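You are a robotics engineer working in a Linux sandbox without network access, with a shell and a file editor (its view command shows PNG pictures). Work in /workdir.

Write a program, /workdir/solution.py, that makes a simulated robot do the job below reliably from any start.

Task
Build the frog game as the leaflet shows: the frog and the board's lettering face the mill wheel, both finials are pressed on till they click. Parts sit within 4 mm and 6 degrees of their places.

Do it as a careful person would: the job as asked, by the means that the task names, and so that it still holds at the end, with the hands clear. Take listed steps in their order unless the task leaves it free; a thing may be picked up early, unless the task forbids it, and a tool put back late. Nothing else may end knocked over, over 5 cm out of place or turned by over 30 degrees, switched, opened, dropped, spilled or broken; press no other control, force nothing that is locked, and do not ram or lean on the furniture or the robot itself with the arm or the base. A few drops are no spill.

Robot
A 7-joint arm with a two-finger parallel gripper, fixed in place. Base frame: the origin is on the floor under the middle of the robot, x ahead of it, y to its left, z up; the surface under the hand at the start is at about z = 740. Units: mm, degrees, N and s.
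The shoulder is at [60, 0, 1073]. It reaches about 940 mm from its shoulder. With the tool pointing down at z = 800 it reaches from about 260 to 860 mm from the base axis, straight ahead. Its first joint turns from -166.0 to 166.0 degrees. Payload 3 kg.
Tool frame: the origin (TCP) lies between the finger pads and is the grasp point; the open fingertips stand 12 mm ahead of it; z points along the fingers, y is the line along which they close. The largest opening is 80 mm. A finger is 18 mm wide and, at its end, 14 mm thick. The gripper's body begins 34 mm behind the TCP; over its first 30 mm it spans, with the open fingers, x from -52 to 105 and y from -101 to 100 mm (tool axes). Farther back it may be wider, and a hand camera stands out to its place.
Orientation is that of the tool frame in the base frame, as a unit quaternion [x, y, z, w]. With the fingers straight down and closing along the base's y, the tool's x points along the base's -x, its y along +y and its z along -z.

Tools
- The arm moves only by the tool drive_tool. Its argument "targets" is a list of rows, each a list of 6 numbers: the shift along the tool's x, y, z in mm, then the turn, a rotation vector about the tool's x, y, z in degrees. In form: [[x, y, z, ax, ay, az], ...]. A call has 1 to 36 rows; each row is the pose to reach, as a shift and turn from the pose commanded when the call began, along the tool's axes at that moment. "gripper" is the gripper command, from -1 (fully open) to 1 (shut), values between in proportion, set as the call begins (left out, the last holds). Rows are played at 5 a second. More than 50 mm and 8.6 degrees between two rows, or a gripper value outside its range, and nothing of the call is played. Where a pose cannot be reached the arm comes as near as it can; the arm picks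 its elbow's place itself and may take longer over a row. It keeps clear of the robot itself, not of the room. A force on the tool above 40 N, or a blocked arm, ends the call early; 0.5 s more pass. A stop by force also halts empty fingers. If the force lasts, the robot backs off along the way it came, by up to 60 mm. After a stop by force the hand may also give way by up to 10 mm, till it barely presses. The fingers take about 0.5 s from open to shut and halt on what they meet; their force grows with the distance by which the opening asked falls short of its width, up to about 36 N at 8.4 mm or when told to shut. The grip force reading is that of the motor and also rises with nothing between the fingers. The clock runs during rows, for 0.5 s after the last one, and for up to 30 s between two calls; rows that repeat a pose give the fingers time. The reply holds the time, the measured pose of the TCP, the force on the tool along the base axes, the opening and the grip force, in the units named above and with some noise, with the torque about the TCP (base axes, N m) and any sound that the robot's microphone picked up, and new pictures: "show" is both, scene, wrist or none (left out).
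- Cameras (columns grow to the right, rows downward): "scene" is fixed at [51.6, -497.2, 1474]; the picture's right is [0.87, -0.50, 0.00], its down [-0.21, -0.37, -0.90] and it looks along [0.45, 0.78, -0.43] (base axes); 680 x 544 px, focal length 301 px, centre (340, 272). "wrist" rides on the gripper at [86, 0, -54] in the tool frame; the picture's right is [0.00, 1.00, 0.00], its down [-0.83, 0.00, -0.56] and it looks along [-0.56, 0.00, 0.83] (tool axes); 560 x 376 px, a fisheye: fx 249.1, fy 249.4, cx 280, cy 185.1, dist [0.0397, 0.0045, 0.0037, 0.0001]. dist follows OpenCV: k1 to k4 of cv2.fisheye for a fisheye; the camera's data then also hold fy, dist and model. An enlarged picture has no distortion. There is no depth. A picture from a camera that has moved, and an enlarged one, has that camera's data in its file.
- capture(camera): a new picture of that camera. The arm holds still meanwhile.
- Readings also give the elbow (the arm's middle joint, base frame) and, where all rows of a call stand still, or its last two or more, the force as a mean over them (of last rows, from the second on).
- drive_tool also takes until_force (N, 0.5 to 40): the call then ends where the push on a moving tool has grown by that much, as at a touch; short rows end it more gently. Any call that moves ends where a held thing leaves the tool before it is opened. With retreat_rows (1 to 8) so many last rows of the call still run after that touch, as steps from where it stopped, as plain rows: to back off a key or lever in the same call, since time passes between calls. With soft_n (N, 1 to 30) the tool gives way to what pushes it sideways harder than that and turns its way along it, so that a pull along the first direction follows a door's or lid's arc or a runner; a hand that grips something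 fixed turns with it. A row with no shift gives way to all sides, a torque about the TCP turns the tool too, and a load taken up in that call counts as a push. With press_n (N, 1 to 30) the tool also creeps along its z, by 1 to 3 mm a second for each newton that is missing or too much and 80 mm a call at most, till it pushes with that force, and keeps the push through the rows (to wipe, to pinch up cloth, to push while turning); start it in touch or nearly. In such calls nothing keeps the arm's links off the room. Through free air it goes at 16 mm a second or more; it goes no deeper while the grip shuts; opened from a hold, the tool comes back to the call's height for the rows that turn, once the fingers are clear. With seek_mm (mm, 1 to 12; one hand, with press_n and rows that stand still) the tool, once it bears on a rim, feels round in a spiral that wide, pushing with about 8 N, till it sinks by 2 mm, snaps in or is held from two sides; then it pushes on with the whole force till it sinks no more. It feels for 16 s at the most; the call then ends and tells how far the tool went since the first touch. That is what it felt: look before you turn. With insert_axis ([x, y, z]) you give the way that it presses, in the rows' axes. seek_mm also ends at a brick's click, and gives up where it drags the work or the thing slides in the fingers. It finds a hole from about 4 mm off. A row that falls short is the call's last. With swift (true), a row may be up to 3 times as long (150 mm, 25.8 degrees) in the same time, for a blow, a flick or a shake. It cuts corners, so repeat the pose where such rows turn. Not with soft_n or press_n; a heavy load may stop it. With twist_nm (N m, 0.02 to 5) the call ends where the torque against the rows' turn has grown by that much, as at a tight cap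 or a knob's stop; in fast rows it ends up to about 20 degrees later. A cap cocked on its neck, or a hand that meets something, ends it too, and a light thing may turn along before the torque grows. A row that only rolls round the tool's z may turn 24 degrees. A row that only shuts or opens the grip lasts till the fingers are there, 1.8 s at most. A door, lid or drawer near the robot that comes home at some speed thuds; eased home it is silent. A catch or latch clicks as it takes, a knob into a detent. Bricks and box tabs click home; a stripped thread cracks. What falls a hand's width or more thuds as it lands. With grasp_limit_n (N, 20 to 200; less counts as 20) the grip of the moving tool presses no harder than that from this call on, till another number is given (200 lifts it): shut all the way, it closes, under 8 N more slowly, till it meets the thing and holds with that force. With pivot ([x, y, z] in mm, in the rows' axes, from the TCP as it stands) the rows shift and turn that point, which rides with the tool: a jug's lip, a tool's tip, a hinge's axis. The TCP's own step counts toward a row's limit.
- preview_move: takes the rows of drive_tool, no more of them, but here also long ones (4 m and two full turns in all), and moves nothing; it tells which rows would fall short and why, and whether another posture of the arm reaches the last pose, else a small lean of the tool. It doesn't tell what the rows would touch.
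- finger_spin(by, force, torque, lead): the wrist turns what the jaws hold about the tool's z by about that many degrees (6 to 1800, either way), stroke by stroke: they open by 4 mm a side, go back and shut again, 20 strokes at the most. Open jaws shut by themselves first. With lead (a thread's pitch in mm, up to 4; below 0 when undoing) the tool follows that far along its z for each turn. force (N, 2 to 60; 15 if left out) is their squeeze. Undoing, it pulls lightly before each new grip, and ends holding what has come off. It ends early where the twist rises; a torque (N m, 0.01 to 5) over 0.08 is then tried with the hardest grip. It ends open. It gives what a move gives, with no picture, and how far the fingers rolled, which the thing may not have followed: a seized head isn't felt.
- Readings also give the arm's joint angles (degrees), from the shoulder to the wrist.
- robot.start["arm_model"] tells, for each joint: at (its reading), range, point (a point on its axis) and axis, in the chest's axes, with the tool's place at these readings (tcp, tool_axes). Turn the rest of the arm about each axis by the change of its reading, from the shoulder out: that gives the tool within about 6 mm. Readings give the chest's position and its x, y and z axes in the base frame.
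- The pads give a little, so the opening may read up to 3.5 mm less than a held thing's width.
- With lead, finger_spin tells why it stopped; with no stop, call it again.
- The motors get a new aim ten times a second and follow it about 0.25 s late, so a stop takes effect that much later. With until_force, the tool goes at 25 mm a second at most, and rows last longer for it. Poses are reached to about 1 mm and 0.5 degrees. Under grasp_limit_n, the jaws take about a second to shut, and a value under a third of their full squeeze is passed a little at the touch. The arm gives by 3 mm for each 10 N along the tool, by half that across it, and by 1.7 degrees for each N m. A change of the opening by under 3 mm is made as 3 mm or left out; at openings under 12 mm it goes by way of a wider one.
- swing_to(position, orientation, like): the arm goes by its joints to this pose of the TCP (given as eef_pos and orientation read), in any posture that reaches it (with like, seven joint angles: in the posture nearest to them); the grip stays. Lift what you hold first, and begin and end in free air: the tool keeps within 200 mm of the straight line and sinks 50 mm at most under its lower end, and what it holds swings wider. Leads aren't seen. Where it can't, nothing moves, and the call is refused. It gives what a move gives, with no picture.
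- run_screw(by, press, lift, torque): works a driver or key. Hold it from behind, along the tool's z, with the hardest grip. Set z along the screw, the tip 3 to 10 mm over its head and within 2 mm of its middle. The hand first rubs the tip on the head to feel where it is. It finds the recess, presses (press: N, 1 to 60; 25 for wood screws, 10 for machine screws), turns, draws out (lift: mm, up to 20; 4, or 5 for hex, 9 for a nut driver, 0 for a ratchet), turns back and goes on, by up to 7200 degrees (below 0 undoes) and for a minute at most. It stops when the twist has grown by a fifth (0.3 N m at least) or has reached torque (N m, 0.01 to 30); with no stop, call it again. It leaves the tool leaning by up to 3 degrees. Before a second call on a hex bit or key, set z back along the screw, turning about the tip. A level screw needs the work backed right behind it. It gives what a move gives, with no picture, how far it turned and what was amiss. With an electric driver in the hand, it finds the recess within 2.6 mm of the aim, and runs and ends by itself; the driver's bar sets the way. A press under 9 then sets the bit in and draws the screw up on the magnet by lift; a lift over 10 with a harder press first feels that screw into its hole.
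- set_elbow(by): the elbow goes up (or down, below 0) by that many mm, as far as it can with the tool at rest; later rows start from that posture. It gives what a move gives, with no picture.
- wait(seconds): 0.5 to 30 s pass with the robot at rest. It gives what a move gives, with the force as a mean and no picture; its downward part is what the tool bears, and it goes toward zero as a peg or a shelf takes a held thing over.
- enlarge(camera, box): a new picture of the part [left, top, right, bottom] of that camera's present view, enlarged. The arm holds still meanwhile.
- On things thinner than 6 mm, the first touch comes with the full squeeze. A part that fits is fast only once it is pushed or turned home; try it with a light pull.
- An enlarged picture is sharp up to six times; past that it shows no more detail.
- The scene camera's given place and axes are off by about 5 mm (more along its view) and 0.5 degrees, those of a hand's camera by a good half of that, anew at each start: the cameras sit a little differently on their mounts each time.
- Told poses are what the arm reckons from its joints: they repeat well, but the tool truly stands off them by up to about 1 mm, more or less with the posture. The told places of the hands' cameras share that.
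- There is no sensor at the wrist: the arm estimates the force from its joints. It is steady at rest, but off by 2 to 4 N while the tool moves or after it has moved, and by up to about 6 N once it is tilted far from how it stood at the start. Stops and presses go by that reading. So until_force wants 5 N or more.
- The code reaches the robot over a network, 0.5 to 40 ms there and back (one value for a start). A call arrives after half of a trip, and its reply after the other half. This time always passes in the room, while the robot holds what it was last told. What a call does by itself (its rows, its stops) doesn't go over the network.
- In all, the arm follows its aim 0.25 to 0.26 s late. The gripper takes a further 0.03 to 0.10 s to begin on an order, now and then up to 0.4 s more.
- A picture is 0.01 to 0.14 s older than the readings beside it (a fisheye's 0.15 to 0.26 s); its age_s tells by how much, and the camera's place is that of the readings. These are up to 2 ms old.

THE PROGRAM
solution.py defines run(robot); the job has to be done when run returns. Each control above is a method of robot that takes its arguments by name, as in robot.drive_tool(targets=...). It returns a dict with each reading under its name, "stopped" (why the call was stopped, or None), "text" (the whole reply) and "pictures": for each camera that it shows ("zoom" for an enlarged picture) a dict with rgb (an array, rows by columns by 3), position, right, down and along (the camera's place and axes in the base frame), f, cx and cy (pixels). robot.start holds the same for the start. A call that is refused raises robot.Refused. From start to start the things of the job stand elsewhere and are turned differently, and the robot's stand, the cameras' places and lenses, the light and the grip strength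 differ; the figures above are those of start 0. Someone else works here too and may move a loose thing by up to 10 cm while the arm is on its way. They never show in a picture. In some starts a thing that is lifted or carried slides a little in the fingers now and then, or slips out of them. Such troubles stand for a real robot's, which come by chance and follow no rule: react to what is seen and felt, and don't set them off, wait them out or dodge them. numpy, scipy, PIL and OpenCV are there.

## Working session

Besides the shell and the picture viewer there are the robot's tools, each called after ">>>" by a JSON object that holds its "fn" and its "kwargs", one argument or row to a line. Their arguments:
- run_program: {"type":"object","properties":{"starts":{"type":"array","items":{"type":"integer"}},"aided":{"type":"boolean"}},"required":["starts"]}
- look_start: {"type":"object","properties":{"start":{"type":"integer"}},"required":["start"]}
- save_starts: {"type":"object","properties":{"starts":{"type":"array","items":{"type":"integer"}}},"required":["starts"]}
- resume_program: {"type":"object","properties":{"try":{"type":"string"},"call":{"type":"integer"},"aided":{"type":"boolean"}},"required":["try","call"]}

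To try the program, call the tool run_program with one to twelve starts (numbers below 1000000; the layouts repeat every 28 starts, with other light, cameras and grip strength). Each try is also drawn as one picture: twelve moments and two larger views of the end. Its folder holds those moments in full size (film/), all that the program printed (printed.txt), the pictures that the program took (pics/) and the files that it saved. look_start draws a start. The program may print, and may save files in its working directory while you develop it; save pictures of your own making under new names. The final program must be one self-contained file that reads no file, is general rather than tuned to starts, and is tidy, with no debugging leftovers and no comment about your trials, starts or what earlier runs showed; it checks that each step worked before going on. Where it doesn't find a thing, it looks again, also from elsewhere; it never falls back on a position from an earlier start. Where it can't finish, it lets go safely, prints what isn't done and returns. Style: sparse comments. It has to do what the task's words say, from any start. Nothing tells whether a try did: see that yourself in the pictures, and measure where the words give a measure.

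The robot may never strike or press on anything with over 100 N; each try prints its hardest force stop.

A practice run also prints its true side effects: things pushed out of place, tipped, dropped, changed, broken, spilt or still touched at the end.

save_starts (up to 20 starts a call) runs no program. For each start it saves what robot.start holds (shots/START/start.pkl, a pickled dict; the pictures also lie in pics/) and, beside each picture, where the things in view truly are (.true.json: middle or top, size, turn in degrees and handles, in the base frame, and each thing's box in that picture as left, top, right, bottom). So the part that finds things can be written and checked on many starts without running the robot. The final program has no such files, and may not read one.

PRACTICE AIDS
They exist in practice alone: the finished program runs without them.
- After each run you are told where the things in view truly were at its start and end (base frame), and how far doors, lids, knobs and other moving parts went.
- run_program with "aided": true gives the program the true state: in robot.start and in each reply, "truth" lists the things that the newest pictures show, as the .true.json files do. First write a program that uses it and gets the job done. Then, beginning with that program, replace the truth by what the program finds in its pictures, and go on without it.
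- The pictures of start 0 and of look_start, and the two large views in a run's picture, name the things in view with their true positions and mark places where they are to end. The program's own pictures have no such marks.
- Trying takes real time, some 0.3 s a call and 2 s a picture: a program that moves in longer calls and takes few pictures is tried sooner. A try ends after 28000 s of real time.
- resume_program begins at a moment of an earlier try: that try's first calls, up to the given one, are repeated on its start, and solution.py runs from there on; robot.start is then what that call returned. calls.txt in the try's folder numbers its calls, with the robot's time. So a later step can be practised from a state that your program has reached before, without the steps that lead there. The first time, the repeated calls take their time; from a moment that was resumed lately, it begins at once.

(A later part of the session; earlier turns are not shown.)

```bash
cd /workdir && cp -r src /tmp/src_v7a && sed -n 1,360p src/g_build.py
```

```text
# ---------------------------------------------------------------- the job

HOVER = 55.0
LEEWAY = 80.0  # how early a carried part rises, in case something is moved into its way
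LETTERED = 1.7
PATIENCE = 1450  # seconds of computing after which the job is given up


@dataclass
class Move:
    grip: Grip
    place: Place
    cost: float


class Builder:
    def __init__(self, robot):
        self.arm = Arm(robot)
        self.scene = Scene(self.arm)
        self.kinematics = self.arm.kinematics
        self.lookouts, self.album = [], []
        self.upset = False  # whether something may have knocked what is built
        self.deadline = time.process_time() + PATIENCE

    def must(self, went_well):
        part = self.scene.held()
        if part and self.arm.gap < 3:
            part.lose()
            self.upset = True
            self.arm.set_gap(80 if self.aloft(self.arm.pose)[2, 3] < self.arm.pose[2, 3] + 20 else 20)
            raise Trouble("it slipped out of the fingers")
        if not went_well:
            raise Trouble(f"the arm was stopped: {self.arm.stopped}")

    def aloft(self, T, extra=0.0):
        """The pose over T at which the hand and its load pass over everything on the bench."""
        scene, part = self.scene, self.scene.held()
        unseen = BENCH_Z + (205 if scene.table.pose is None else 135)
        skyline = max([unseen, *(top(t.model, t.pose) for t in scene.known(part, scene.leaflet))])
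        lowest = min(bottom(hand_model(80), T), bottom(part.model, T @ part.local) if part else np.inf)
        return raised(T, max(0.0, skyline + 25 + extra - lowest))

    def travel(self, goal):
        """Goes up, and over everything to above the goal."""
        arm = self.arm
        seeds = np.array([arm.joints, self.kinematics.inverse([goal])[0][0]])
        for extra, inward in ((0, 0), (25, 0), (25, 30), (60, 30), (110, 60), (160, 120), (230, 120)):
            ends = [self.aloft(T, extra) for T in (arm.pose, goal)]
            ends = [shift(*-inward * unit(T[:3, 3] * [1, 1, 0])) @ T if norm(T[:2, 3]) > 550 else T for T in ends]
            joints, cost = self.kinematics.inverse(ends, seeds)
            path = self.kinematics.forward(np.linspace(*joints, 24))[0]
            wanting = self.scene.headroom(path, 20)
            sag = max(self.aloft(T)[2, 3] - T[2, 3] for T in path)
            if np.isfinite(cost[1]) and sag < 10 and wanting.max() <= max(0, wanting[0], wanting[-1]) + 3:
                break
        else:
            return self.carry(self.aloft(goal), 25)
        if ends[0][2, 3] > arm.pose[2, 3] + 3:
            self.must(arm.follow(line(arm.pose, self.aloft(arm.pose), 30) + line(self.aloft(arm.pose), ends[0], 30)))
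        self.must(arm.swing(joints[1]))
        if extra:
            self.must(arm.drive(self.aloft(goal)))

    def carry(self, goal, margin=16):
        """Goes to the goal without haste, and no higher than what stands in the way calls for."""
        arm, start = self.arm, self.arm.pose
        joints = np.linspace(arm.joints, self.kinematics.inverse([goal])[0][0], 41)
        turns, ways = self.kinematics.forward(joints)[0], []
        for bulge in (0, 40, 90, 150, 250):
            path = [frame(p, T[:3, :3]) for p, T in zip(np.linspace(start[:3, 3], goal[:3, 3], 41), turns)]
            for T, inward in zip(path, bulge * np.sin(np.linspace(0, np.pi, 41))):
                T[:2, 3] += np.clip(480 - norm(T[:2, 3]), -inward, inward) * unit(T[:2, 3])
            heights, early = np.array(path)[:, 2, 3], int(40 * LEEWAY / max(apart(start, goal)[0], LEEWAY))
            rise = maximum_filter(heights + self.scene.headroom(path, margin), 2 * early + 1).clip(heights)
            rise = np.minimum(np.maximum.accumulate(rise), np.maximum.accumulate(rise[::-1])[::-1]) - heights
            path = list(map(raised, path, rise))
            missed = np.isinf(self.kinematics.inverse(path, joints)[1]).sum()
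            overhang = -self.scene.inland(np.array(path)[:, :3, 3]).clip(None, 0).mean() if self.scene.held() else 0
            ways.append((rise.mean() + overhang + 0.15 * bulge + 40 * missed, path))
        self.must(arm.follow(paced([start, *min(ways, key=lambda way: way[0])[1]], 22)))

    def vantages(self, target, choices, height=1150.0):
        """Reachable tool poses that look at the target, for pairs of a turn and a tilt of the hand."""
        poses = []
        for turn, tilt in choices:
            R = rz(heading(target - self.kinematics.shoulder) + turn) @ ry(tilt) @ DOWN
            ray = apply(R @ ry(-24), EZ)
            poses.append(shift(*(target + ray * (height - target[2]) / ray[2])) @ R @ shift(*-self.arm.mount[:3, 3]))
        return [T for T, cost in zip(poses, self.kinematics.inverse(poses)[1]) if np.isfinite(cost)]

    def find(self, *things):
        """Looks for those of the things whose place is not known."""
        usual = (self.look_by_colour, self.look_for_news)
        after_fall = (self.look_in_slots, self.look_for_news, self.look_by_colour)
        for thing in things:
            if thing.pose is None and not any(way(thing) for way in (after_fall if thing.fallen else usual)):
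                raise Impasse(f"the {thing.name} is nowhere to be seen")

    def look_around(self, target, radius):
        """Enlarged views of a ball in the room from up to three sides."""
        views, choices = [], ((0, 5), (90, 5), (180, 15), (-90, 5), (180, 28), (0, 20), (45, 20), (-45, 20))
        for T in self.vantages(target, choices)[:3]:
            self.travel(T)
            views.append(self.arm.zoom(target, radius))
        return views

    def look_in_slots(self, part):
        """Looks whether a part has dropped into its seat or a slot below."""
        scene, model = self.scene, part.model
        places = [p for p in [part.seat, *scene.free_slots(part)]
                  if p.stand.pose is not None and norm((apply(p.pose, model.middle) - part.hint)[:2]) < 40]
        views = places and self.look_around(apply(places[0].pose, model.middle), model.radius + 45)
        if views and places[0] is not part.seat:
            scene.spot_in_slot(part, places, views)
        elif views and scene.confirm(part, views):
            part.put(part.seat.pose, part.seat.stand)
        part.fallen = part.pose is None
        return not part.fallen

    def look_for_news(self, part):
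        """Looks for a part where the bench is no longer as it was."""
        scene, model = self.scene, part.model
        if not self.album or part in scene.fixtures:
            return False
        changes = [Change(model, view, scene.screens(), *then) for view, then in zip(self.tour(), self.album)]
        for peak in novelties(model, changes, part.hint, 550, 3):
            poses = fillings(model, changes, peak, 120)
            views = self.look_around(apply(poses[0], model.middle), model.radius + 35)
            if views and scene.identify(part, poses, views):
                return True
        return False

    def look_by_colour(self, thing):
        """Looks for a thing that lies in a usual way: from here, then from elsewhere."""
        scene, arm = self.scene, self.arm
        ahead = apply(rz(heading(arm.pose[:3, 3])), [650, 0, BENCH_Z])
        middle = ahead if scene.table.pose is None else scene.table.pose[:3, 3]
        if thing is scene.leaflet:
            thing.hint = middle + 300 * unit(middle * [1, 1, 0])
        centre, radius = (middle, 560) if thing.hint is None else (thing.hint, 250 + thing.model.radius)
        least = SURE if thing.fallen else SEEN
        if scene.spot(thing, centre, radius, least):
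            return True
        sweep = [apply(rz(heading(middle) + a), [r, 0, BENCH_Z])
                 for a, r in ((0, 680), (-28, 680), (25, 700), (-50, 560))]
        for target in sweep if thing.hint is None else [thing.hint, *sweep]:
            poses = self.vantages(target, ((0, 10), (180, 25), (90, 10), (-90, 10), (0, -10)))
            for T in poses[:4 if target is thing.hint else 2]:
                self.travel(T)
                if scene.spot(thing, target, 400, least):
                    return True
        return False

    def calibrate(self):
        """Views the table from several sides to learn how the camera sits on the hand."""
        arm, table, views = self.arm, self.scene.table, []
        for choices in (((100, 0), (80, 10), (60, 0)), ((180, 25), (140, 25)), ((-100, 0), (-80, 10), (-60, 0)),
                        ((0, -12),), ((0, 18), (0, 8), (0, 0))):
            for T in self.vantages(table.middle, choices, 1130)[:1]:
                self.travel(T)
                views.append(arm.zoom(table.middle, 190))
        pose, strain = calibrate(arm.camera, TABLE.model, table.pose, views)
        if strain > 6:
            arm.camera.error = SAME
            table.lose()
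            raise Trouble("the views of the game table don't agree")
        arm.camera.calibrated = True
        table.put(pose)

    def tour(self):
        """Goes round the lookouts, which together see behind everything on the bench."""
        arm, table, views = self.arm, self.scene.table, []
        if not self.lookouts:
            r, a = norm(table.middle[:2]), heading(table.middle)
            for turn, radius, angles in ((0, r - 120, (-35, -8, 22)), (180, min(r + 170, 830), (32, 13, -13, -32))):
                choices = (turn, 15), (turn - 25, 15), (turn + 25, 15)
                for b in angles:
                    self.lookouts += self.vantages(apply(rz(a + b), [radius, 0, BENCH_Z]), choices)[:1]
        for T in self.lookouts:
            self.travel(T)
            if arm.gap < 75:
                arm.set_gap(80)
            views.append(arm.view())
            self.scene.refresh()
        return views

    def survey(self):
        scene = self.scene
        self.find(scene.table)
        overview = self.arm.watch(scene.table.middle, 380)
        if not self.arm.camera.calibrated:
            self.calibrate()
        self.find(*scene.fixtures, *scene.parts)
        scene.ground = ConvexHull(np.vstack([apply(T, model.hull)[:, :2] for model, T in scene.screens()]))
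        scene.align_cameras(overview)
        self.album = [(view, scene.screens()) for view in self.tour()]
        return True

    def read_board(self, board):
        """Makes sure which face of the back board bears the lettering."""
        scene, hidden = self.scene, []
        for _ in SIDES:
            contrast = scene.lettering(board)
            front = heading(board.pose[:3, 1]) - heading(board.middle - self.kinematics.shoulder)
            for T in self.vantages(board.middle, [(front + a, tilt) for a in (0, 30, -30) for tilt in (-10, 0)])[:2]:
                if contrast < LETTERED:
                    self.travel(T)
                    scene.refresh()
                    contrast = max(contrast, scene.lettering(board))
            if contrast >= LETTERED:
                board.read = True
                return
            hidden += [board.local] * int(contrast == 0)
            board.local = board.local @ rz(180)
        if len(hidden) != 1:
            raise Trouble("its lettering can't be seen")
        board.local, board.read = hidden[0], True

    def effort(self, poses, lift):
        """The cost of reaching each pose and the one that far above it."""
        if not poses:
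            return [], np.zeros(0)
        joints, cost = self.kinematics.inverse(poses)
        above = list(map(raised, poses, np.broadcast_to(lift, len(poses))))
        return joints, cost + self.kinematics.inverse(above, joints)[1]

    def crowding(self, T, joints, gap, things, least=1.0, axial=0.0):
        """The cost of how near the hand and wrist come to things on the way down to the pose."""
        hand, room = hand_model(round(gap)), 12
        for way in (0, 15, 40, 90, 160):
            room = np.minimum(room, self.scene.room(hand, short_of(T, way, axial), things, 12))
            if room.min() < least:
                return np.inf
        _, (points,), (axes,) = self.kinematics.forward(joints[None])
        wrist = np.array([points[5] + k * 55 * axes[5] - back * axes[4] for k in (-1, 0, 1) for back in (0, 90, 180)])
        if any(model.clearance(apply(inv(P), wrist), 70) < 60 + least for model, P in things):
            return np.inf
        return 2 * np.sum((1 - room / 12) ** 2)

    def holds(self, part, pose):
        """The grips that can take the part at that pose, cheap ones first, with the fingertips off the floor."""
        scene, model, others = self.scene, part.model, self.scene.screens(part)
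        found = [g for g in part.kind.grips if (T := pose @ g.pose)[2, 2] < -0.55 and abs(T[2, 1]) < 0.5]
        if part.kind in (BACK, SIDE) and part.fallen and np.allclose(pose, part.pose):
            found += [g for g in rim_grips(model) if g.at(pose)[2, 2] < -0.5]
        joints, costs = self.effort([g.at(pose) for g in found], HOVER)
        costs += [g.cost for g in found]
        for k in np.argsort(costs)[:np.isfinite(costs).sum()]:
            grip, fingers = found[k], gripper_model(round(found[k].opening))
            least = 0 if grip.axial else max(0.0, bottom(model, pose) + 2 - bottom(fingers, pose @ grip.pose))
            most = 1 if grip.axial else 3.5 if part.kind is WHEEL else 11.5
            for short in np.arange(least, most, 2.5):
                if scene.room(fingers, raised(grip.at(pose), short), others, 2).min() >= 1:
                    grip = replace(grip, pose=inv(pose) @ raised(pose @ grip.pose, short), by_tips=short > 7)
                    T, cost = grip.at(pose), costs[k] + (short - least) / 3
                    cost += self.crowding(T, joints[k], grip.opening, [*others, (model, pose)], axial=grip.axial)
                    if grip.axial and cost < np.inf:
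                        cost += self.crowding(grip.relief(model, pose) @ T, joints[k], grip.width, others)
                    if cost < np.inf:
                        yield replace(grip, cost=cost)
                    break

    def plan(self, part, places, pose=None):
        """A cheap move to one of the places, for the part lying at the pose or else as it is held."""
        held, others = pose is None, self.scene.screens(part)
        options = iter([Grip(inv(part.local), self.arm.gap)]) if held else self.holds(part, pose)
        places = [replace(p, local=p.local @ turn) for p in places for turn in part.kind.alike]
        best = Move(None, None, np.inf)
        while places and not best.grip and (batch := list(itertools.islice(options, 12))):
            pairs = [(g, p, T) for p in places for g in batch
                     if (T := p.pose @ g.pose)[2, 2] < -0.45 and abs(T[2, 1]) < 0.6]
            joints, costs = self.effort([T for _, _, T in pairs], [p.depth + (10 if held else 25) for _, p, _ in pairs])
            costs += [g.cost + p.cost + 2 * abs(T[2, 1]) for g, p, T in pairs]
            for k in np.argsort(costs)[:300]:
                grip, place, T = pairs[k]
                if costs[k] < best.cost - 0.1:
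                    cost = costs[k] + self.crowding(T, joints[k], grip.width + 10, others, -1.5 if held else 1.0)
                    best = min(best, Move(grip, place, cost), key=lambda move: move.cost)
        return best if best.grip else None

    def route(self, part, pose):
        """The next move toward the seat: straight there, or else by way of places for a new grip."""
        direct = self.plan(part, [part.seat], pose)
        if direct and not part.detour:
            return direct
        bound_for, part.bound_for = part.bound_for, []
        if pose is None and (move := self.plan(part, bound_for)):
            return move
        goals, spare = [part.seat], self.scene.stopovers(part)
        for _ in range(3):
            onward = [(p, self.plan(part, goals, p.settled(part.model))) for p in spare]
            goals = [replace(p, cost=p.cost + move.cost) for p, move in onward if move]
            spare = [p for p, move in onward if not move]
            if move := self.plan(part, goals, pose):
                return move
        return direct

    def share_seats(self, part):
        """Lets twins trade seats if that makes for easier moves."""
        def cost(part, seat):
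            move = self.plan(part, [seat], part.pose)
            return move.cost if move else 15

        for twin in self.scene.known(part):
            if twin.kind is part.kind and not twin.seated:
                if cost(part, twin.seat) + cost(twin, part.seat) < cost(part, part.seat) + cost(twin, twin.seat) - 0.5:
                    part.seat, twin.seat = twin.seat, part.seat

    def access(self, part, poses):
        """The cost of gripping the part if others stood at the given poses; None takes one away."""
        kept = {p: (p.carrier, p.local) for p in poses}
        for p in poses:
            p.carrier, p.local = None, poses[p]
        cost = min((grip.cost for grip in itertools.islice(self.holds(part, part.pose), 6)), default=np.inf)
        for p in poses:
            p.carrier, p.local = kept[p]
        return cost

    def pick(self, part, grip):
        arm, scene = self.arm, self.scene
        self.travel(grip.at(part.pose, grip.axial))
        if scene.refresh():
            return
        self.must(arm.drive(grip.at(part.pose, HOVER), 12, gripper=1 - grip.opening / 40))
        if not scene.measure(part):
            return
        if not arm.settle(grip.at(part.pose), (35, 4, 0), grip.axial):
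            arm.drive(short_of(arm.pose, 25, grip.axial), 6)
            raise Trouble("the hand met something on its way to it")
        if grip.by_tips:
            arm.drive(raised(arm.pose, -6), 1, until_force=6)
            arm.rise(0.8)
        arm.set_gap(0)
        gripped = inv(arm.pose) @ part.pose @ grip.lean
        if grip.axial:
            arm.drive(grip.relief(part.model, part.pose) @ arm.pose, 3)
        if abs(arm.gap - grip.width) > 3.5:
            arm.set_gap(grip.opening)
            arm.drive(short_of(arm.pose, 35, grip.axial), 6)
            raise Trouble("the fingers did not close on it")
        place = Place(part.carrier, part.local, 0)
        part.put(arm.pose @ gripped, arm)
        way = 24 * (part.pose[:3, :3] @ nearest_axis(part.pose[2, :3]) if place.stand else EZ)
        start, fallen = arm.pose, part.fallen
        part.gripped, part.fallen = gripped, False
        self.must(arm.drive(shift(*way) @ start, 6))
        scene.measure_held(part, place.stand)
        if apart(inv(gripped), inv(part.local))[0] > 7 and not fallen and part.regrips < 3:
            part.regrips += 1
            arm.drive(start, 3, until_force=7)
            self.release(part, place)
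            part.lose()
            raise Trouble("it slid in the fingers")

    def release(self, part, place):
        """Lets go and backs off; farther from a part that is left to tip onto its base."""
        arm = self.arm
        arm.set_gap(arm.gap + 10)
        part.put(place.settled(part.model), place.stand)
        back = arm.pose @ shift(z=-8 - angle(part.pose[:3, 2], place.pose[:3, 2]))
```

```bash
cd /workdir && sed -n 360,680p src/g_build.py
```

```text
        back = arm.pose @ shift(z=-8 - angle(part.pose[:3, 2], place.pose[:3, 2]))
        self.must(arm.follow(line(arm.pose, back, 9) + line(back, raised(arm.pose, HOVER), 15)))

    def lower(self, aim, depth):
        """Lines up over a place and goes down till the part bears on something."""
        arm = self.arm
        if arm.settle(aim, depth + np.array([9, 5.5, 2.5])):
            way = [arm.pose]
            for height, step in ((max(depth - 5, 1), 1), (np.clip(depth - 5, 1, 12), 5), (-5, 1.5)):
                way += line(way[-1], raised(aim, height), step)
            arm.follow(way[1:], until_force=7)
        self.must(True)

    def show(self, part):
        """Holds the part where the fixed camera sees it from the side, and measures it there."""
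        arm, scene = self.arm, self.scene
        spots = [arm.pose[:3, 3], *(t.middle for t in scene.stands()), *scene.clearings(part)]
        poses = [self.aloft(shift(*p[:2]) @ rz(a) @ shift(*-arm.pose[:3, 3]) @ arm.pose)
                 for p in spots for a in range(0, 360, 30)]
        joints, costs = self.kinematics.inverse(poses)
        for k in np.flatnonzero(np.isfinite(costs)):
            arm.fixed.screens = arm.body(poses[k], joints[k])
            costs[k] += norm(joints[k] - arm.joints) / 100 - 12 * min(scene.exposure(part, poses[k], arm.fixed), 0.4)
        self.carry(poses[np.argmin(costs)])
        scene.measure_held(part)

    def line_up(self, part, place, shown):
        """Brings the held part over the place and measures both. False if the move has to be planned anew."""
        arm, scene, before = self.arm, self.scene, part.local
        if apart(raised(place.pose, place.depth), part.pose)[0] > 30:
            self.carry(raised(place.pose @ inv(part.local), place.depth + 32))
            if scene.refresh():
                return False
        self.must(arm.drive(raised(place.pose @ inv(part.local), place.depth + 26), 12))
        if place.stand:
            scene.measure_stand(place.stand, arm.zoom(apply(place.pose, [0, 0, min(place.depth - 20, 0)]), 70))
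        if not scene.measure_held(part, place.stand) and not shown:
            self.show(part)
            return apart(before, part.local)[1] < 8 and self.line_up(part, place, True)
        return apart(before, part.local)[1] < 8

    def lodge(self, part, place):
        arm, clicks = self.arm, self.arm.clicks
        for attempt, offset in enumerate([(0, 0), (0, 0), (1.5, 0), (-1.5, 0), (0, 1.5), (0, -1.5)]):
            if not self.line_up(part, place, attempt > 0):
                return
            self.lower(place.pose @ shift(*offset) @ inv(part.local), place.depth)
            if abs(part.pose[2, 3] - place.pose[2, 3]) < (6 if part.kind in (HOOP, POST) else 3.2):
                part.clicked, part.detour = arm.clicks > clicks, False
                return self.release(part, part.seat if place.stand is part.seat.stand else place)
            self.must(arm.rise(place.pose[2, 3] + place.depth + 20 - part.pose[2, 3], 8))
            if attempt % 3 == 0 and part.kind not in (FROG, WHEEL, FINIAL):
                before = part.local
                self.show(part)
                if apart(before, part.local)[1] > 8:
                    raise Trouble("it turned in the fingers")
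        if part.detour:
            self.let_go()
        part.detour, self.upset = not part.detour, True
        raise Trouble("it doesn't go into its place")

    def ways_out(self, part):
        """Level shifts along which a part can slide, first those after which it can be gripped."""
        scene, model, pose = self.scene, part.model, part.pose
        others = [(m, T, min(distance(model, pose, m, T, 3), 3) - 2) for m, T in scene.screens(part)]
        ways = []
        for direction in apply(rz(heading(pose[:3, 2])), circle(1, 4 if part.kind is FINIAL else 16)):
            if any(angle(direction, way) < 30 for way in part.vain_pushes):
                continue
            for length in range(10, 151, 10):
                way = length * direction
                if scene.inland(part.middle + way) < min(scene.inland(part.middle), 0) - 1:
                    break
                if any(distance(model, shift(*way) @ pose, m, T, 3) < least for m, T, least in others):
                    break
                ways += [way] * (length in (20, 40, 70, 110, 150))

        def gain(way):
            end = part.middle + way
            return min(scene.elbow_room(part, end), 120) - 0.25 * norm(way) - max(0, norm(end[:2]) - 800)

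        halfway = []
        for way in sorted(ways, key=gain, reverse=True)[:16]:
            if next(self.holds(part, levelled(model, shift(*way) @ pose, scene.floor(part.middle + way))), None):
                yield way
            elif gain(way) > gain(0 * way):
                halfway.append(way)
        yield from halfway

    def pushes(self, part, ahead):
        """Tool poses and joint angles that put one finger of the open hand behind the part, best first."""
        things, points = self.scene.screens(), apply(part.pose, part.model.wire) - part.middle
        left = np.cross(EZ, ahead)
        lane = points[abs(points @ left) < 14]
        rear = lane[lane @ ahead < (lane @ ahead).min() + 6]
        height = max(rear[:, 2].max() - 5, points[:, 2].min() + 6)
        aside = np.mean(rear[rear[:, 2] > rear[:, 2].max() - 5] @ left)
        tip = part.middle + ((rear @ ahead).min() - 12) * ahead + (aside - np.clip(aside, -4, 4)) * left + height * EZ
        turns = list(itertools.product(range(0, 360, 10), range(-40, 41, 8), range(-16, 17, 8), SIDES))
        poses = [shift(*tip) @ rz(a) @ DOWN @ ry(tilt) @ rx(roll) @ shift(0, 47 * side, -12)
                 for a, tilt, roll, side in turns]
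        joints, costs = self.effort(poses, HOVER)
        costs += [abs(tilt) / 30 + abs(roll) / 16 - 3 * side * T[:3, 1] @ ahead
                  for T, (_, tilt, roll, side) in zip(poses, turns)]
        free = ((costs[k] + 3 * cost, k) for k in np.argsort(costs)[:np.isfinite(costs).sum()]
                if (cost := self.crowding(poses[k], joints[k], 80, things, -1)) < np.inf)
        return [(poses[k], joints[k]) for _, k in sorted(itertools.islice(free, 30))]

    def plan_nudge(self, part):
        """A tool pose relative to the part's middle, and the shift by which to push from there."""
        pushes = lru_cache(maxsize=None)(lambda *ahead: self.pushes(part, np.array(ahead)))
        others = self.scene.screens(part)
        for way in self.ways_out(part):
            for start, joints in pushes(*unit(way).round(4)):
                path = line(start, shift(*way + 5 * unit(way)) @ start, 15)
                checks = zip(path, *self.kinematics.inverse(path, joints))
                if all(cost + self.crowding(T, q, 80, others, -1) < np.inf for T, q, cost in checks):
                    return shift(*-part.middle) @ start, way + 5 * unit(way)

    def nudge(self, part):
        """Pushes a part that can't be gripped where it is."""
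        for T in self.vantages(part.middle, ((0, 20), (180, 25), (0, 10), (90, 10), (-90, 10), (0, 0)))[:1]:
            self.travel(T)
            if not self.scene.measure(part):
                return
        arm, plan = self.arm, self.plan_nudge(part)
        if plan is None:
            part.lose()
            raise Impasse("there is no way to get at it")
        behind, way = plan
        self.travel(shift(*part.middle) @ behind)
        self.must(arm.drive(shift(*part.middle + HOVER * EZ) @ behind, 12, gripper=-1))
        if not self.scene.measure(part):
            return
        self.must(arm.settle(shift(*part.middle) @ behind, (35, 4, 0)))
        start, before = arm.pose, part.middle
        arm.drive(shift(*way) @ start, 3, until_force=16 if part.kind is FROG else 9)
        part.put(arm.pose @ inv(start) @ part.pose)
        part.lose()
        self.must(arm.drive(shift(*-4 * unit(way)) @ arm.pose, 3) and arm.drive(self.aloft(arm.pose), 15))
        self.find(part)
        part.vain_pushes = [*part.vain_pushes, way] if norm(part.middle - before) < 5 else []
        if part.vain_pushes:
            raise Trouble("pushing did not move it")

    def press(self, part):
        """Pushes a finial down with the shut fingertips till it clicks."""
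        arm, scene, clicks = self.arm, self.scene, self.arm.clicks
        crown = apply(part.pose, [0, 0, 34])
        poses = [shift(*crown) @ rz(heading(crown)) @ ry(-lean) @ rz(a) @ DOWN @ shift(z=-12)
                 for lean in (0, 8, 16) for a in range(0, 360, 30)]
        joints, costs = self.effort(poses, 60)
        costs += [angle(T[:3, 2], -EZ) / 5 + self.crowding(T, q, 0, scene.screens(part)) for T, q in zip(poses, joints)]
        touch = inv(part.pose) @ poses[np.argmin(costs)]
        self.travel(part.pose @ touch)
        if scene.refresh():
            return
        arm.set_gap(0)
        self.must(arm.settle(part.pose @ touch, (20, 12)))
        rest = arm.push
        arm.drive(raised(part.pose @ touch, -5), 2, until_force=12)
        for _ in range(12):
            if arm.clicks > clicks or arm.push - rest > 30 or not arm.rise(-2.5, 1.5):
                break
        part.clicked = arm.clicks > clicks
        self.must(arm.rise(HOVER + 10, 10))
        if not part.clicked:
            raise Trouble("it did not click")

    def inspect(self, parts, here):
        """Makes sure that parts sit in their seats, looking from other sides at those in doubt."""
        scene, table = self.scene, self.scene.table
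        trust = {part: here and scene.confirm(part, scene.close_ups(part)) for part in parts}
        front = heading(table.pose[:3, 1]) - heading(table.middle - self.kinematics.shoulder)
        for turn in (0, 70, -70, 140, -140):
            if doubtful := [part for part in parts if trust[part] < 1]:
                choices = [(front + turn + a, tilt) for a in (0, 25, -25) for tilt in (0, 12, -12)]
                for T in self.vantages(np.mean([part.middle for part in doubtful], axis=0), choices, 1130)[:1]:
                    self.travel(T)
                    scene.refresh()
                    scene.measure_stand(table, self.arm.zoom(table.middle, 190))
                    for part in doubtful:
                        trust[part] += scene.confirm(part, scene.close_ups(part))
        for part in [part for part in reversed(parts) if trust[part] < 1]:
            print(f"{part.name}: it is not in its place")
            part.lose()

    def advance(self, part):
        """Takes the next step toward seating the part."""
        scene = self.scene
        self.find(part)
        if self.upset and not scene.held():
            return self.review()
        if part.seated:
            return part.done or self.press(part)
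        if part.kind is BACK and not part.read:
            return self.read_board(part)
        pose = None if part is scene.held() else part.pose
        move = self.route(part, pose) if pose is None or next(self.holds(part, pose), None) else None
        if move is None and pose is not None:
            return self.nudge(part)
        move = move or self.plan(part, scene.stopovers(part))
        if move is None:
            raise Impasse("there is no place to put it")
        if pose is not None:
            part.bound_for = [move.place] * (move.place.stand is not part.seat.stand)
            return self.pick(part, move.grip)
        self.lodge(part, move.place)
        if part.seated:
            self.inspect([part], here=True)

    def persist(self, name, step):
        """Repeats a step till it reports success, unless it goes wrong too often."""
        troubles = 0
        for _ in range(30):
            if troubles > 7 or time.process_time() > self.deadline:
                break
            try:
                if step():
                    return True
            except (Trouble, ValueError, self.arm.robot.Refused) as trouble:
                print(f"{name}: {trouble}")
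                troubles += getattr(trouble, "weight", 1)
        return False

    def work_on(self, part, done):
        def step():
            self.find(*self.scene.fixtures)
            if not done():
                self.advance(part)
            return done()

        return self.persist(part.name, step)

    def put_aside(self, part):
        part.detour = True
        self.work_on(part, lambda: not part.detour)
        self.let_go()

    def fetch_finials(self, part):
        """Brings in finials that would be out of reach once this part and those after it stand."""
        scene = self.scene
        built = {p: p.seat.pose for p in scene.parts if p.kind is not FINIAL}
        for finial in [p for p in scene.known() if p.kind is FINIAL and not p.seated]:
            posts = [p for p in scene.parts if p.carrier is scene.holder]
            now, later = self.access(finial, {}), self.access(finial, built)
            if now == later == np.inf and self.access(finial, dict.fromkeys(posts)) < np.inf:
                if self.access(finial, {part: built[part]}) < np.inf:
                    continue
                for post in posts:
                    if self.access(finial, {}) == np.inf:
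                        self.put_aside(post)
            if later >= now + 4:
                self.put_aside(finial)

    def install(self, part):
        if part.pose is not None and not part.seated:
            self.share_seats(part)
        if part.kind in (POST, BACK):
            self.fetch_finials(part)
        return self.work_on(part, lambda: self.scene.due() is not part)

    def seek_ground(self, part):
        """Takes the held part over a free spot of the bench, or else over one of the stands."""
        arm, scene = self.arm, self.scene
        spots = [*scene.clearings(part), *(np.r_[t.middle[:2], BENCH_Z + 200] for t in scene.stands())]
        foot = np.r_[part.middle[:2], bottom(part.model, part.pose)]
        poses = [shift(*p) @ turn @ shift(*-foot) @ arm.pose for p in spots for turn in EIGHT_WAYS]
        for T, joints, cost in zip(poses, *self.effort(poses, HOVER)):
            if cost + self.crowding(T, joints, arm.gap + 15, scene.screens(part)) < np.inf:
                return self.carry(self.aloft(T))

    def let_go(self):
        """Sets down what the hand still holds, by feel."""
        arm, part = self.arm, self.scene.held()
        if part:
            with suppress(Trouble, arm.robot.Refused):
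                self.seek_ground(part)
        if self.scene.held():
            arm.drive(raised(arm.pose, BENCH_Z - bottom(hand_model(round(arm.gap)), arm.pose)), 4, until_force=7)
            arm.set_gap(arm.gap + 15)
            part.lose()
            arm.rise(HOVER, 15)

    def review(self):
        """Checks all that is built so far."""
        self.find(self.scene.table)
        self.inspect([part for part in self.scene.parts if part.seated], here=False)
        self.upset = False
        return True

    def build(self):
        scene = self.scene
        if self.persist("survey", self.survey):
            for _ in range(2 * len(scene.parts)):
                if not self.install(scene.due()):
                    break
                if not scene.due():
                    self.persist("last look", self.review)
                if not scene.due():
                    break

    def finish(self):
        self.let_go()
        self.arm.drive(self.aloft(self.arm.pose))
        self.arm.set_gap(80)
        missing = [part.name for part in self.scene.parts if not part.done]
        print(f"Not done: {', '.join(missing)}." if missing else "The frog game is built.")


def run(robot):
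    builder = Builder(robot)
    try:
        builder.build()
    finally:
        builder.finish()
```

```bash
cd /workdir && cat src/b_parts.py src/e_arm.py
```

```text
# ---------------------------------------------------------------- the things

BENCH_Z = 740.0
DECK = 70.0
SIDES = (-1, 1)
FAINT, SEEN, SURE = 0.22, 0.3, 0.42  # how well a model's outline matches a picture


def table_model():
    solids = [box((-150, 150), (-110, 110), (50, DECK), "green"), box((-149, 149), (-109, 109), (0, 50))]
    rims = rim(circle(21) + [0, -54, DECK], EZ, "green")
    for s in SIDES:
        solids += [
            box((s * 124, s * 127.7), (-92, 70), (DECK, DECK + 8.7), "wood"),
            box((s * 136.8, s * 140.5), (-92, 70), (DECK, DECK + 8.7), "wood"),
            box((s * 124, s * 140.5), (-92, -86.2), (DECK, DECK + 8.7), "wood"),
            box((s * 24.7, s * 28.65), (3.3, 75.1), (DECK, DECK + 5.7), "wood"),
            box((-28.65, 28.65), (39.2 + s * 31.75, 39.2 + s * 35.9), (DECK, DECK + 5.7), "wood"),
            box((s * 25, s * 30), (-64, -44), (DECK, DECK + 19), "grey"),
            box((s * 33.7, s * 35.7), (-64, -44), (DECK, DECK + 29.7), "grey"),
        ]
        rims += rim(circle(16) + [s * 80, -54, DECK], EZ, "green") + rim(circle(21) + [s * 80, 40, DECK], EZ, "green")
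        rims += rim(apply(shift(s * 132.1, 92.1, DECK) @ rz(45), circle(10.25, 4)), EZ, "green")
        for t in SIDES:
            prong = [(-54 + t * y, DECK + z) for y, z in ((3.4, 0), (10, 0), (10, 32), (7, 32), (3.4, 26))]
            solids.append(prism(prong, 0, (s * 25, s * 30), "grey"))
            rims += rim(circle(4.5, 16) + [s * 80 + t * 26, -54, DECK], EZ, "green")
    return Model(solids, rims, 4)


def frog_model():
    plate = [(s * (24 - inset), t * (31 - inset), z) for s in SIDES for t in SIDES
             for inset, z in ((2, 0), (0, 2), (0, 12))]
    solids = [
        Solid(plate, "grey"),
        ellipsoid((0, 8, 27.4), (20, 20, 17.7), "lime"),
        ellipsoid((0, -4, 38), (17, 16, 17), "lime"),
        ellipsoid((0, -14.5, 47.5), (18, 17.5, 5.1), "lime", 7),
        ellipsoid((0, -9.1, 63.4), (18, 17.7, 5.4), "lime", -37),
        ellipsoid((0, -8.8, 53), (13.2, 14.7, 5), "red"),
    ]
    for s in SIDES:
        leg = np.vstack([circle(4.5, 10) + [s * 15.1, -24.6, 12], circle(4.5, 10) + [s * 17.1, -12, 32]])
        solids += [ellipsoid((s * 10.1, -0.8, 67.8), (5.6, 5.6, 5.6), "lime"),
                   ellipsoid((s * 14, 15, 19.7), (10, 10.3, 10.4), "lime"), Solid(leg, "lime")]
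    return Model(solids, spacing=2.5)


def wheel_model():
    paddle = box((-19, 19), (-18.9, 18.9), (-1.4, 1.4)).corners
    return Model([*(Solid(apply(rx(s * 45), paddle), "yellow") for s in SIDES),
                  lathe([(2.9, -32.3), (2.9, 32.3)], "grey", ry(90))], spacing=2)


def hoop_model():
    rings = [apply(shift(z=36) @ ry(-a) @ shift(26.7), circle(3.9, 14)) for a in range(0, 181, 30)]
    legs = [lathe([(2.5, 0), (3.9, 1.5), (3.9, 36)], "brass", shift(s * 26), 14) for s in SIDES]
    return Model(legs + [Solid(np.vstack(pair), "brass") for pair in zip(rings, rings[1:])], spacing=2)


def post_model():
    tenon = [(s * w, t * w, z) for s in SIDES for t in SIDES for w, z in ((5, 0), (7, 2), (7, 19))]
    solids = [Solid(tenon, "wood"), box((-6, 6), (-6, 6), (19, 114), "wood"),
              lathe([(4, 114), (4, 123), (3, 125)], "wood", n=16)]
    for s, t in itertools.product(SIDES, SIDES):
        solids.append(Solid([(s * x, t * y, z) for inner, z in ((4.4, 19), (4.4, 110), (5.8, 114))
                             for x in (inner, 11) for y in (inner, 11)], "wood"))
    return Model(solids, spacing=2)


def back_board_model():
    half = [(121, 0), (125.2, 5), (125.2, 90.5), (40, 114.5), (0, 118)]
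    stripe = [(-95, -4, 40), (95, -4, 40), (95, -4, 48), (-95, -4, 48)]
    board = prism([(s * x, z) for s in SIDES for x, z in half], 1, (-4, 4), "green")
    return Model([board], rim(stripe, -EY, "green"), 2)


def side_board_model():
    outline = [(82.5, 0), (85.5, 3), (85.5, 92), (55, 92), (-70, 44), (-85.5, 30), (-85.5, 3), (-82.5, 0)]
    return Model([prism(outline, 0, (-4, 4), "red")], spacing=2)


def finial_model():
    ball = [(9, 12), (12, 16), (13.35, 19.3), (13.35, 24.2), (11.7, 30), (4.9, 35), (1, 35.7)]
    return Model([lathe(profile, "red", n=32) for profile in ([(14, 0), (14, 5.1), (9, 7.1)], [(9, 7), (9, 12)], ball)],
                 rim(circle(4.9, 12), -EZ, "red"), 1.5)


def holder_model():
    return Model([box((-90, 90), (-55, 55), (0, 21.6), "brown")], spacing=4)


def rack_model():
    blocks = [box((x + s * 5, x + s * 13), (y - 10, y + 10), (8, 26))
              for x in (-52, 0, 52) for s in SIDES for y in (-55, 55)]
    return Model([box((-70, 70), (-80, 80), (0, 8), "brown"), *blocks], spacing=4)


def leaflet_model():
    sheet = prism([(-95.5, 4), (60, 266), (61, 265), (-94.5, 3)], 0, (-210.5, 210.5), "paper")
    return Model([sheet, prism([(-93, 0), (-93, 3), (61, 263), (96, 0)], 0, (-209.5, 209.5))], spacing=8)


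@lru_cache(maxsize=None)
def gripper_model(gap):
    solids = [prism([(s * x, z) for s in SIDES for x, z in ((23, -35), (33, -85), (33, -100))], 1, (-101, 101))]
    tip = (0, 12), (14, 12), (14, -10), (0, -10)
    knuckle = (8, -10), (15, -10), (28, -26), (28, -36), (12, -36)
    for s, outline in itertools.product(SIDES, (tip, knuckle)):
        solids.append(prism([(s * (gap / 2 + y), z) for y, z in outline], 0, (-9.2, 9.2)))
    return Model(solids)


@lru_cache(maxsize=None)
def hand_model(gap):
    camera = prism([(66, -60), (100, -39), (106, -44), (116, -66), (65, -115), (30, -115)], 1, (-17, 17))
    return Model([*gripper_model(gap).solids, camera, box((-53, -28), (-28, 28), (-48, -112)),
                  box((-38, 38), (-94, 94), (-100, -155)), lathe([(47, -104), (50, -175), (56, -295)], n=12)])


ROD = Model([lathe([(1, 0), (1, 1)], n=10)])
DOWN = ry(180)
EIGHT_WAYS = tuple(rz(a) for a in range(0, 360, 45))


@dataclass
class Grip:
    pose: np.ndarray  # of the tool, in the part's frame
    width: float
    cost: float = 0.0
    lean: np.ndarray = None  # how closing the fingers tips the part
    opening: float = 0.0
    axial: float = 0.0  # how far the hand comes in along its fingers
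    by_tips: bool = False

    def at(self, pose, way=0.0):
        return short_of(pose @ self.lean @ self.pose, way, self.axial)

    def relief(self, model, pose):
        """The shift of the hand that keeps the part's foot in place while the fingers tip it."""
        steps = apply(pose, model.hull) - apply(pose @ self.lean, model.hull)
        return shift(*max(steps, key=norm)[:2], steps[:, 2].max() + 4)


def grips(width, points, azimuths, tilts, rolls=(0,), leans=(0,), back=0, cost=0.0, play=14):
    """All mixes of the choices, each angle either way; upright ones at the first point cost least."""
    found = []
    azimuths = sorted({(s * a + b) % 360 for s in SIDES for a in azimuths for b in (0, 180)})
    both = [sorted({s * v for v in values for s in SIDES}) for values in (tilts, rolls, leans)]
    for point, azimuth, tilt, roll, lean in itertools.product(points, azimuths, *both):
        pose = shift(*point) @ rz(azimuth) @ ry(tilt) @ rx(roll) @ shift(z=back) @ DOWN
        extra = norm(np.subtract(point, points[0])) / 100 + (abs(tilt) + abs(roll)) / 60 + abs(lean) / 2
        opening = min(width + play + 3 * abs(lean) + abs(roll) / 5, 80)
        found.append(Grip(pose, width, cost + extra, rz(azimuth) @ rx(lean) @ rz(-azimuth), opening))
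    return found


def lying(turn, found):
    """Grips that are given for a part which is turned like that."""
    return [replace(g, pose=inv(turn) @ g.pose) for g in found]


@lru_cache(maxsize=None)
def rim_grips(model):
    """Grips all round a fallen board, also with the fingers askew to its faces."""
    normal, found = np.eye(3)[np.argmin(model.high - model.low)], []
    for a, b, *_ in model.solids[0].edges:
        if min(a @ normal, b @ normal) < 0 or norm(b - a) < 15:
            continue
        inward = unit(np.cross(b - a, np.cross(model.middle + 4 * normal - a, b - a)))
        for point, flip, tilt, lean, overlap in itertools.product(
                along(a, b, 28), (0, 180), range(-60, 61, 20), range(-56, 57, 14), (24, 15)):
            pose = frame(point - 4 * normal, np.c_[np.cross(normal, inward), normal, inward])
            pose = pose @ rz(flip) @ ry(tilt) @ shift(z=overlap - 12)
            sine, cosine, side = np.sin(np.radians(abs(lean))), np.cos(np.radians(lean)), np.sign(lean)
            span = (overlap + 9 * np.tan(np.radians(abs(tilt)))) * sine + 8 * cosine
            askew = pose @ shift(0, 4 * side, 12) @ rx(lean) @ shift(0, -side * span / 2, -12)
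            cost = 3 + (lean / 22) ** 2 + abs(tilt) / 60 + (24 - overlap) / 4
            if overlap * cosine - 8 * sine > 6:
                found.append(Grip(pose, 8, cost, askew @ inv(pose), span + 12, 35))
    return found


UP_TO_55 = (0, 12, 24, 35, 45, 55)
ACROSS = (55, 70, 90, 110, 125)
ASLANT = (35, 39, 45, 50, *ACROSS, 138)
ALL_ROUND = (0, 12, 24, *ASLANT)

FROG_GRIPS = (grips(39.5, [(0, 0, 45)], [90], ALL_ROUND)
              + grips(40.5, [(0, 0, 45)], [70, 90], ALL_ROUND, (0, 14), cost=1.5, play=18)
              + grips(62, [(0, 0, 17)], [0], ASLANT, (0, 12), cost=2, play=18))
WHEEL_GRIPS = (grips(28, [(0, 0, 16.5)], [0], UP_TO_55, (0, 11))
               + grips(28, [(-8, 0, 16.5), (8, 0, 16.5)], [0], range(0, 31, 6), (0, 7, 14), cost=1.5)
               + grips(64.5, [(0, 0, 0)], [90, 78], UP_TO_55, (0, 11), cost=2))
HOOP_GRIPS = (grips(7.5, [(0, 0, 62.5)], [0], (0, 10, 20, 30), (0, 14, 28), back=4)
              + grips(59.5, [(0, 0, 35)], [90], ASLANT, (0, 12), back=3, cost=3, play=12)
              + grips(7.5, [(-26, 0, 27), (26, 0, 27)], [90], ACROSS, back=3, cost=5)
              + [g for a in range(15, 180, 30) for g in lying(ry(a) @ shift(z=-36), grips(
                  8.5, [(25, 0, 0)], [90], ACROSS, back=3, cost=6))])
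POST_GRIPS = (grips(22, [(0, 0, 95), (0, 0, 75), (0, 0, 50)], [0, 90], ALL_ROUND)
              + grips(22, [(0, 0, 95), (0, 0, 75), (0, 0, 50)], [0, 90], ALL_ROUND, cost=2, play=6)
              + grips(22, [(0, 0, 95), (0, 0, 75)], [0, 90], (35, 45, 55), back=9, cost=2))
BACK_GRIPS = grips(8, [(0, 0, 99), (-50, 0, 94), (50, 0, 94), (-95, 0, 83), (95, 0, 83)],
                   [0], range(0, 41, 8), leans=(0, 4))
BACK_GRIPS += grips(8, [(-105, 0, 76), (105, 0, 76)], [0], ASLANT[:5], cost=2)
SIDE_GRIPS = (grips(8, [(0, 12, 58), (0, 50, 73), (0, -25, 45), (0, -60, 33)], [90], range(0, 57, 8), leans=(0, 4))
              + [g for y, height in ((-30, 62), (-55, 52), (-15, 68)) for g in lying(rx(-90), grips(
                  height, [(0, height / 2, -y)], [0], ASLANT, (0, 14), back=3, cost=3, play=12))])
FINIAL_GRIPS = (grips(26.5, [(0, 0, 22)], range(0, 91, 30), ALL_ROUND)
                + lying(ry(90), grips(26.5, [(22, 0, 0)], [0, 12], UP_TO_55, (0, 12), cost=2.5, play=18))
                + [g for back in (0, 5) for g in lying(ry(90), grips(
                    36, [(15, 0, 0)], range(30, 91, 15), UP_TO_55, (0, 12), back=back, cost=3.5 + back / 2, play=18))])


@dataclass
class Kind:
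    name: str
    model: Model
    patch: tuple  # colour, width and height of what catches the eye, and how far off the middle that may be
    lies: tuple = (SAME,)  # the ways it can lie, the usual one first
    grips: list = ()
    alike: tuple = (SAME,)  # turns that leave it the same in its seat
    same: tuple = (SAME,)  # turns that can't be seen
    stands: tuple = ()  # the ways it can be put down on the bench
    falls: tuple = ()  # more ways it can lie after a fall
    faintest: float = SEEN

    def usual(self, pose):
        """Of the poses that look the same, the one nearest to the usual way of lying."""
        return pose @ max(self.same, key=lambda turn: pose[2, :3] @ turn[:3, :3] @ self.lies[0][2, :3])


TABLE = Kind("game table", table_model(), ("green", 200, DECK, 50))
RACK = Kind("board rack", rack_model(), ("red", 90, 50, 80))
HOLDER = Kind("post holder", holder_model(), ("brass", 30, 65, 80))
LEAFLET = Kind("leaflet", leaflet_model(), ("paper", 250, 80, 200))
FROG = Kind("frog", frog_model(), ("lime", 45, 40, 24), (SAME,), FROG_GRIPS,
            stands=[T @ tip for T in EIGHT_WAYS for tip in (SAME, ry(18), ry(-18), rx(28), rx(-28))],
            falls=(ry(99), ry(-99), rx(-119), rx(90)))
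WHEEL = Kind("mill wheel", wheel_model(), ("yellow", 30, 18, 14), (SAME,), WHEEL_GRIPS,
             [rz(a) @ rx(b) for b in (0, -10, 10, -20, 20) for a in (0, 180)],
             [rx(a) for a in range(0, 360, 90)], EIGHT_WAYS[:4])
HOOP = Kind("hoop", hoop_model(), ("brass", 40, 4, 36), (rx(90),), HOOP_GRIPS, (SAME, rz(180)),
            stands=[*(T @ rx(90) for T in EIGHT_WAYS), *EIGHT_WAYS[:4]], faintest=FAINT)
POST = Kind("corner post", post_model(), ("wood", 40, 11, 60), (ry(90), SAME), POST_GRIPS, EIGHT_WAYS[::2],
            stands=[T @ ry(90) for T in EIGHT_WAYS])
BACK = Kind("back board", back_board_model(), ("green", 110, 8, 70), (rx(90), rx(-90)), BACK_GRIPS, stands=EIGHT_WAYS)
SIDE = Kind("side board", side_board_model(), ("red", 70, 8, 50), (ry(90), ry(-90)), SIDE_GRIPS,
            stands=[T @ ry(a) for T in EIGHT_WAYS for a in (0, 90, -90)])
FINIAL = Kind("finial", finial_model(), ("red", 27, 14, 14), (ry(90), SAME), FINIAL_GRIPS,
              [rz(a) for a in range(0, 360, 15)], [rz(a) for a in range(360)],
              (SAME, *(T @ ry(90) for T in EIGHT_WAYS)))

class Arm:
    def __init__(self, robot):
        self.robot, self.kinematics, self.camera = robot, Kinematics(robot.start), Camera()
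        self.clicks = 0
        self.note(robot.start)
        self.lens = robot.capture(camera="wrist")["pictures"]["wrist"]
        self.mount = inv(self.pose) @ camera_pose(self.lens)
        self.fixed = View(robot.start["pictures"]["scene"], Camera())

    def note(self, reply):
        self.pose = frame(reply["eef_pos"], Rotation.from_quat(reply["orientation"]).as_matrix())
        self.joints, self.gap = np.array(reply["joint angles"]), reply["finger_gap"]
        self.push, self.stopped = reply["wrist_force"][2], reply["stopped"]
        self.clicks += any(sound in str(reply.get("heard")) for sound in ("snap", "click"))
        self.still, self.picture = False, None
        return not self.stopped

    def follow(self, poses, **options):
        """Plays the poses as rows, measured from where the tool is. True unless it was stopped."""
        origin = self.pose
        for k in range(0, len(poses), 36):
            rows = [untwist(inv(origin) @ T).tolist() for T in poses[k:k + 36]]
            if not self.note(self.robot.drive_tool(targets=rows, **options)):
                return False
            origin = poses[k + len(rows) - 1]
        return True

    def drive(self, goal, step=30, **options):
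        return self.follow(line(self.pose, goal, step), **options)

    def rise(self, height, step=30):
        return self.drive(raised(self.pose, height), step)

    def settle(self, goal, ways, axial=0.0):
        """Comes down to the goal in steps, each of which makes up for the error of the last."""
        return all(self.drive(short_of(goal, way, axial), 5, until_force=9) for way in ways)

    def swing(self, joints):
        """Goes by the joints, or by rows along the same way where that is refused."""
        for q in np.linspace(self.joints, joints, int(abs(joints - self.joints)[0] / 60) + 2)[1:]:
            way = self.kinematics.forward(np.linspace(self.joints, q, int(abs(q - self.joints).max() / 10) + 2))[0][1:]
            position, quaternion = way[-1][:3, 3].tolist(), Rotation.from_matrix(way[-1][:3, :3]).as_quat().tolist()
            try:
                self.note(self.robot.swing_to(position=position, orientation=quaternion, like=q.tolist()))
            except self.robot.Refused:
                self.follow([T for a, b in zip([self.pose, *way], way) for T in line(a, b, 30)])
            if self.stopped:
                return False
        return True

    def set_gap(self, gap):
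        self.follow([self.pose] * 2, gripper=float(np.clip(1 - gap / 40, -1, 1)))

    def rest(self):
        if not self.still:
            self.note(self.robot.wait(seconds=0.5))
            self.still = True

    def as_view(self, picture):
        return View(picture, self.camera, [(gripper_model(round(self.gap)), self.pose)])

    def view(self):
        self.rest()
        self.picture = self.picture or self.robot.capture(camera="wrist")["pictures"]["wrist"]
        return self.as_view(self.picture)

    def enlarge(self, camera, lens, pose, centre, radius):
        self.rest()
        p = apply(inv(pose), centre)
        half = min(radius * norm(p) / max(p[2], 1), 0.9 * p[2])
        pixels = to_pixels(lens, p + half * np.array([EX, -EX, EY, -EY]))
        low, high = np.maximum(pixels.min(0), 0), np.minimum(pixels.max(0), lens["rgb"].shape[1::-1])
        if angle(p, EZ) < 65 and min(high - low) >= 20:
            return self.robot.enlarge(camera=camera, box=[int(v) for v in (*low, *high)])["pictures"]["zoom"]

    def zoom(self, centre, radius):
        """The hand camera's enlarged view of a ball in the room, or its whole view if that is no better."""
        picture = self.enlarge("wrist", self.lens, self.pose @ self.mount @ self.camera.error, centre, radius)
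        return self.as_view(picture) if picture else self.view()

    def watch(self, centre, radius):
        """The same for the fixed camera."""
        fixed = self.fixed
        radius = max(radius, norm(centre - fixed.pose[:3, 3]) / 7)
        picture = self.enlarge("scene", fixed.lens, fixed.pose, centre, radius)
        picture = picture or self.robot.capture(camera="scene")["pictures"]["scene"]
        return View(picture, fixed.camera, self.body(self.pose, self.joints))

    def body(self, pose, joints):
        """The hand and the links as placed models."""
        _, (p,), (axes,) = self.kinematics.forward(joints[None])
        bulge = p[5] + 78 * axes[5]
        rods = [(p[1] - 700 * EZ, p[1], 85), (p[1], p[2], 72), (p[5] - 360 * axes[4], p[5], 68), (p[5], p[6], 62),
                (bulge - 200 * axes[4], bulge, 58), *((p[k] - 55 * axes[k], p[k] + 55 * axes[k], 72) for k in (1, 3))]
        links = [(ROD, shift(*a) @ onto(EZ, b - a) @ shift(z=-r) @ np.diag([r, r, norm(b - a) + 2 * r, 1]))
                 for a, b, r in rods]
        return [(hand_model(round(self.gap)), pose), *links]
```

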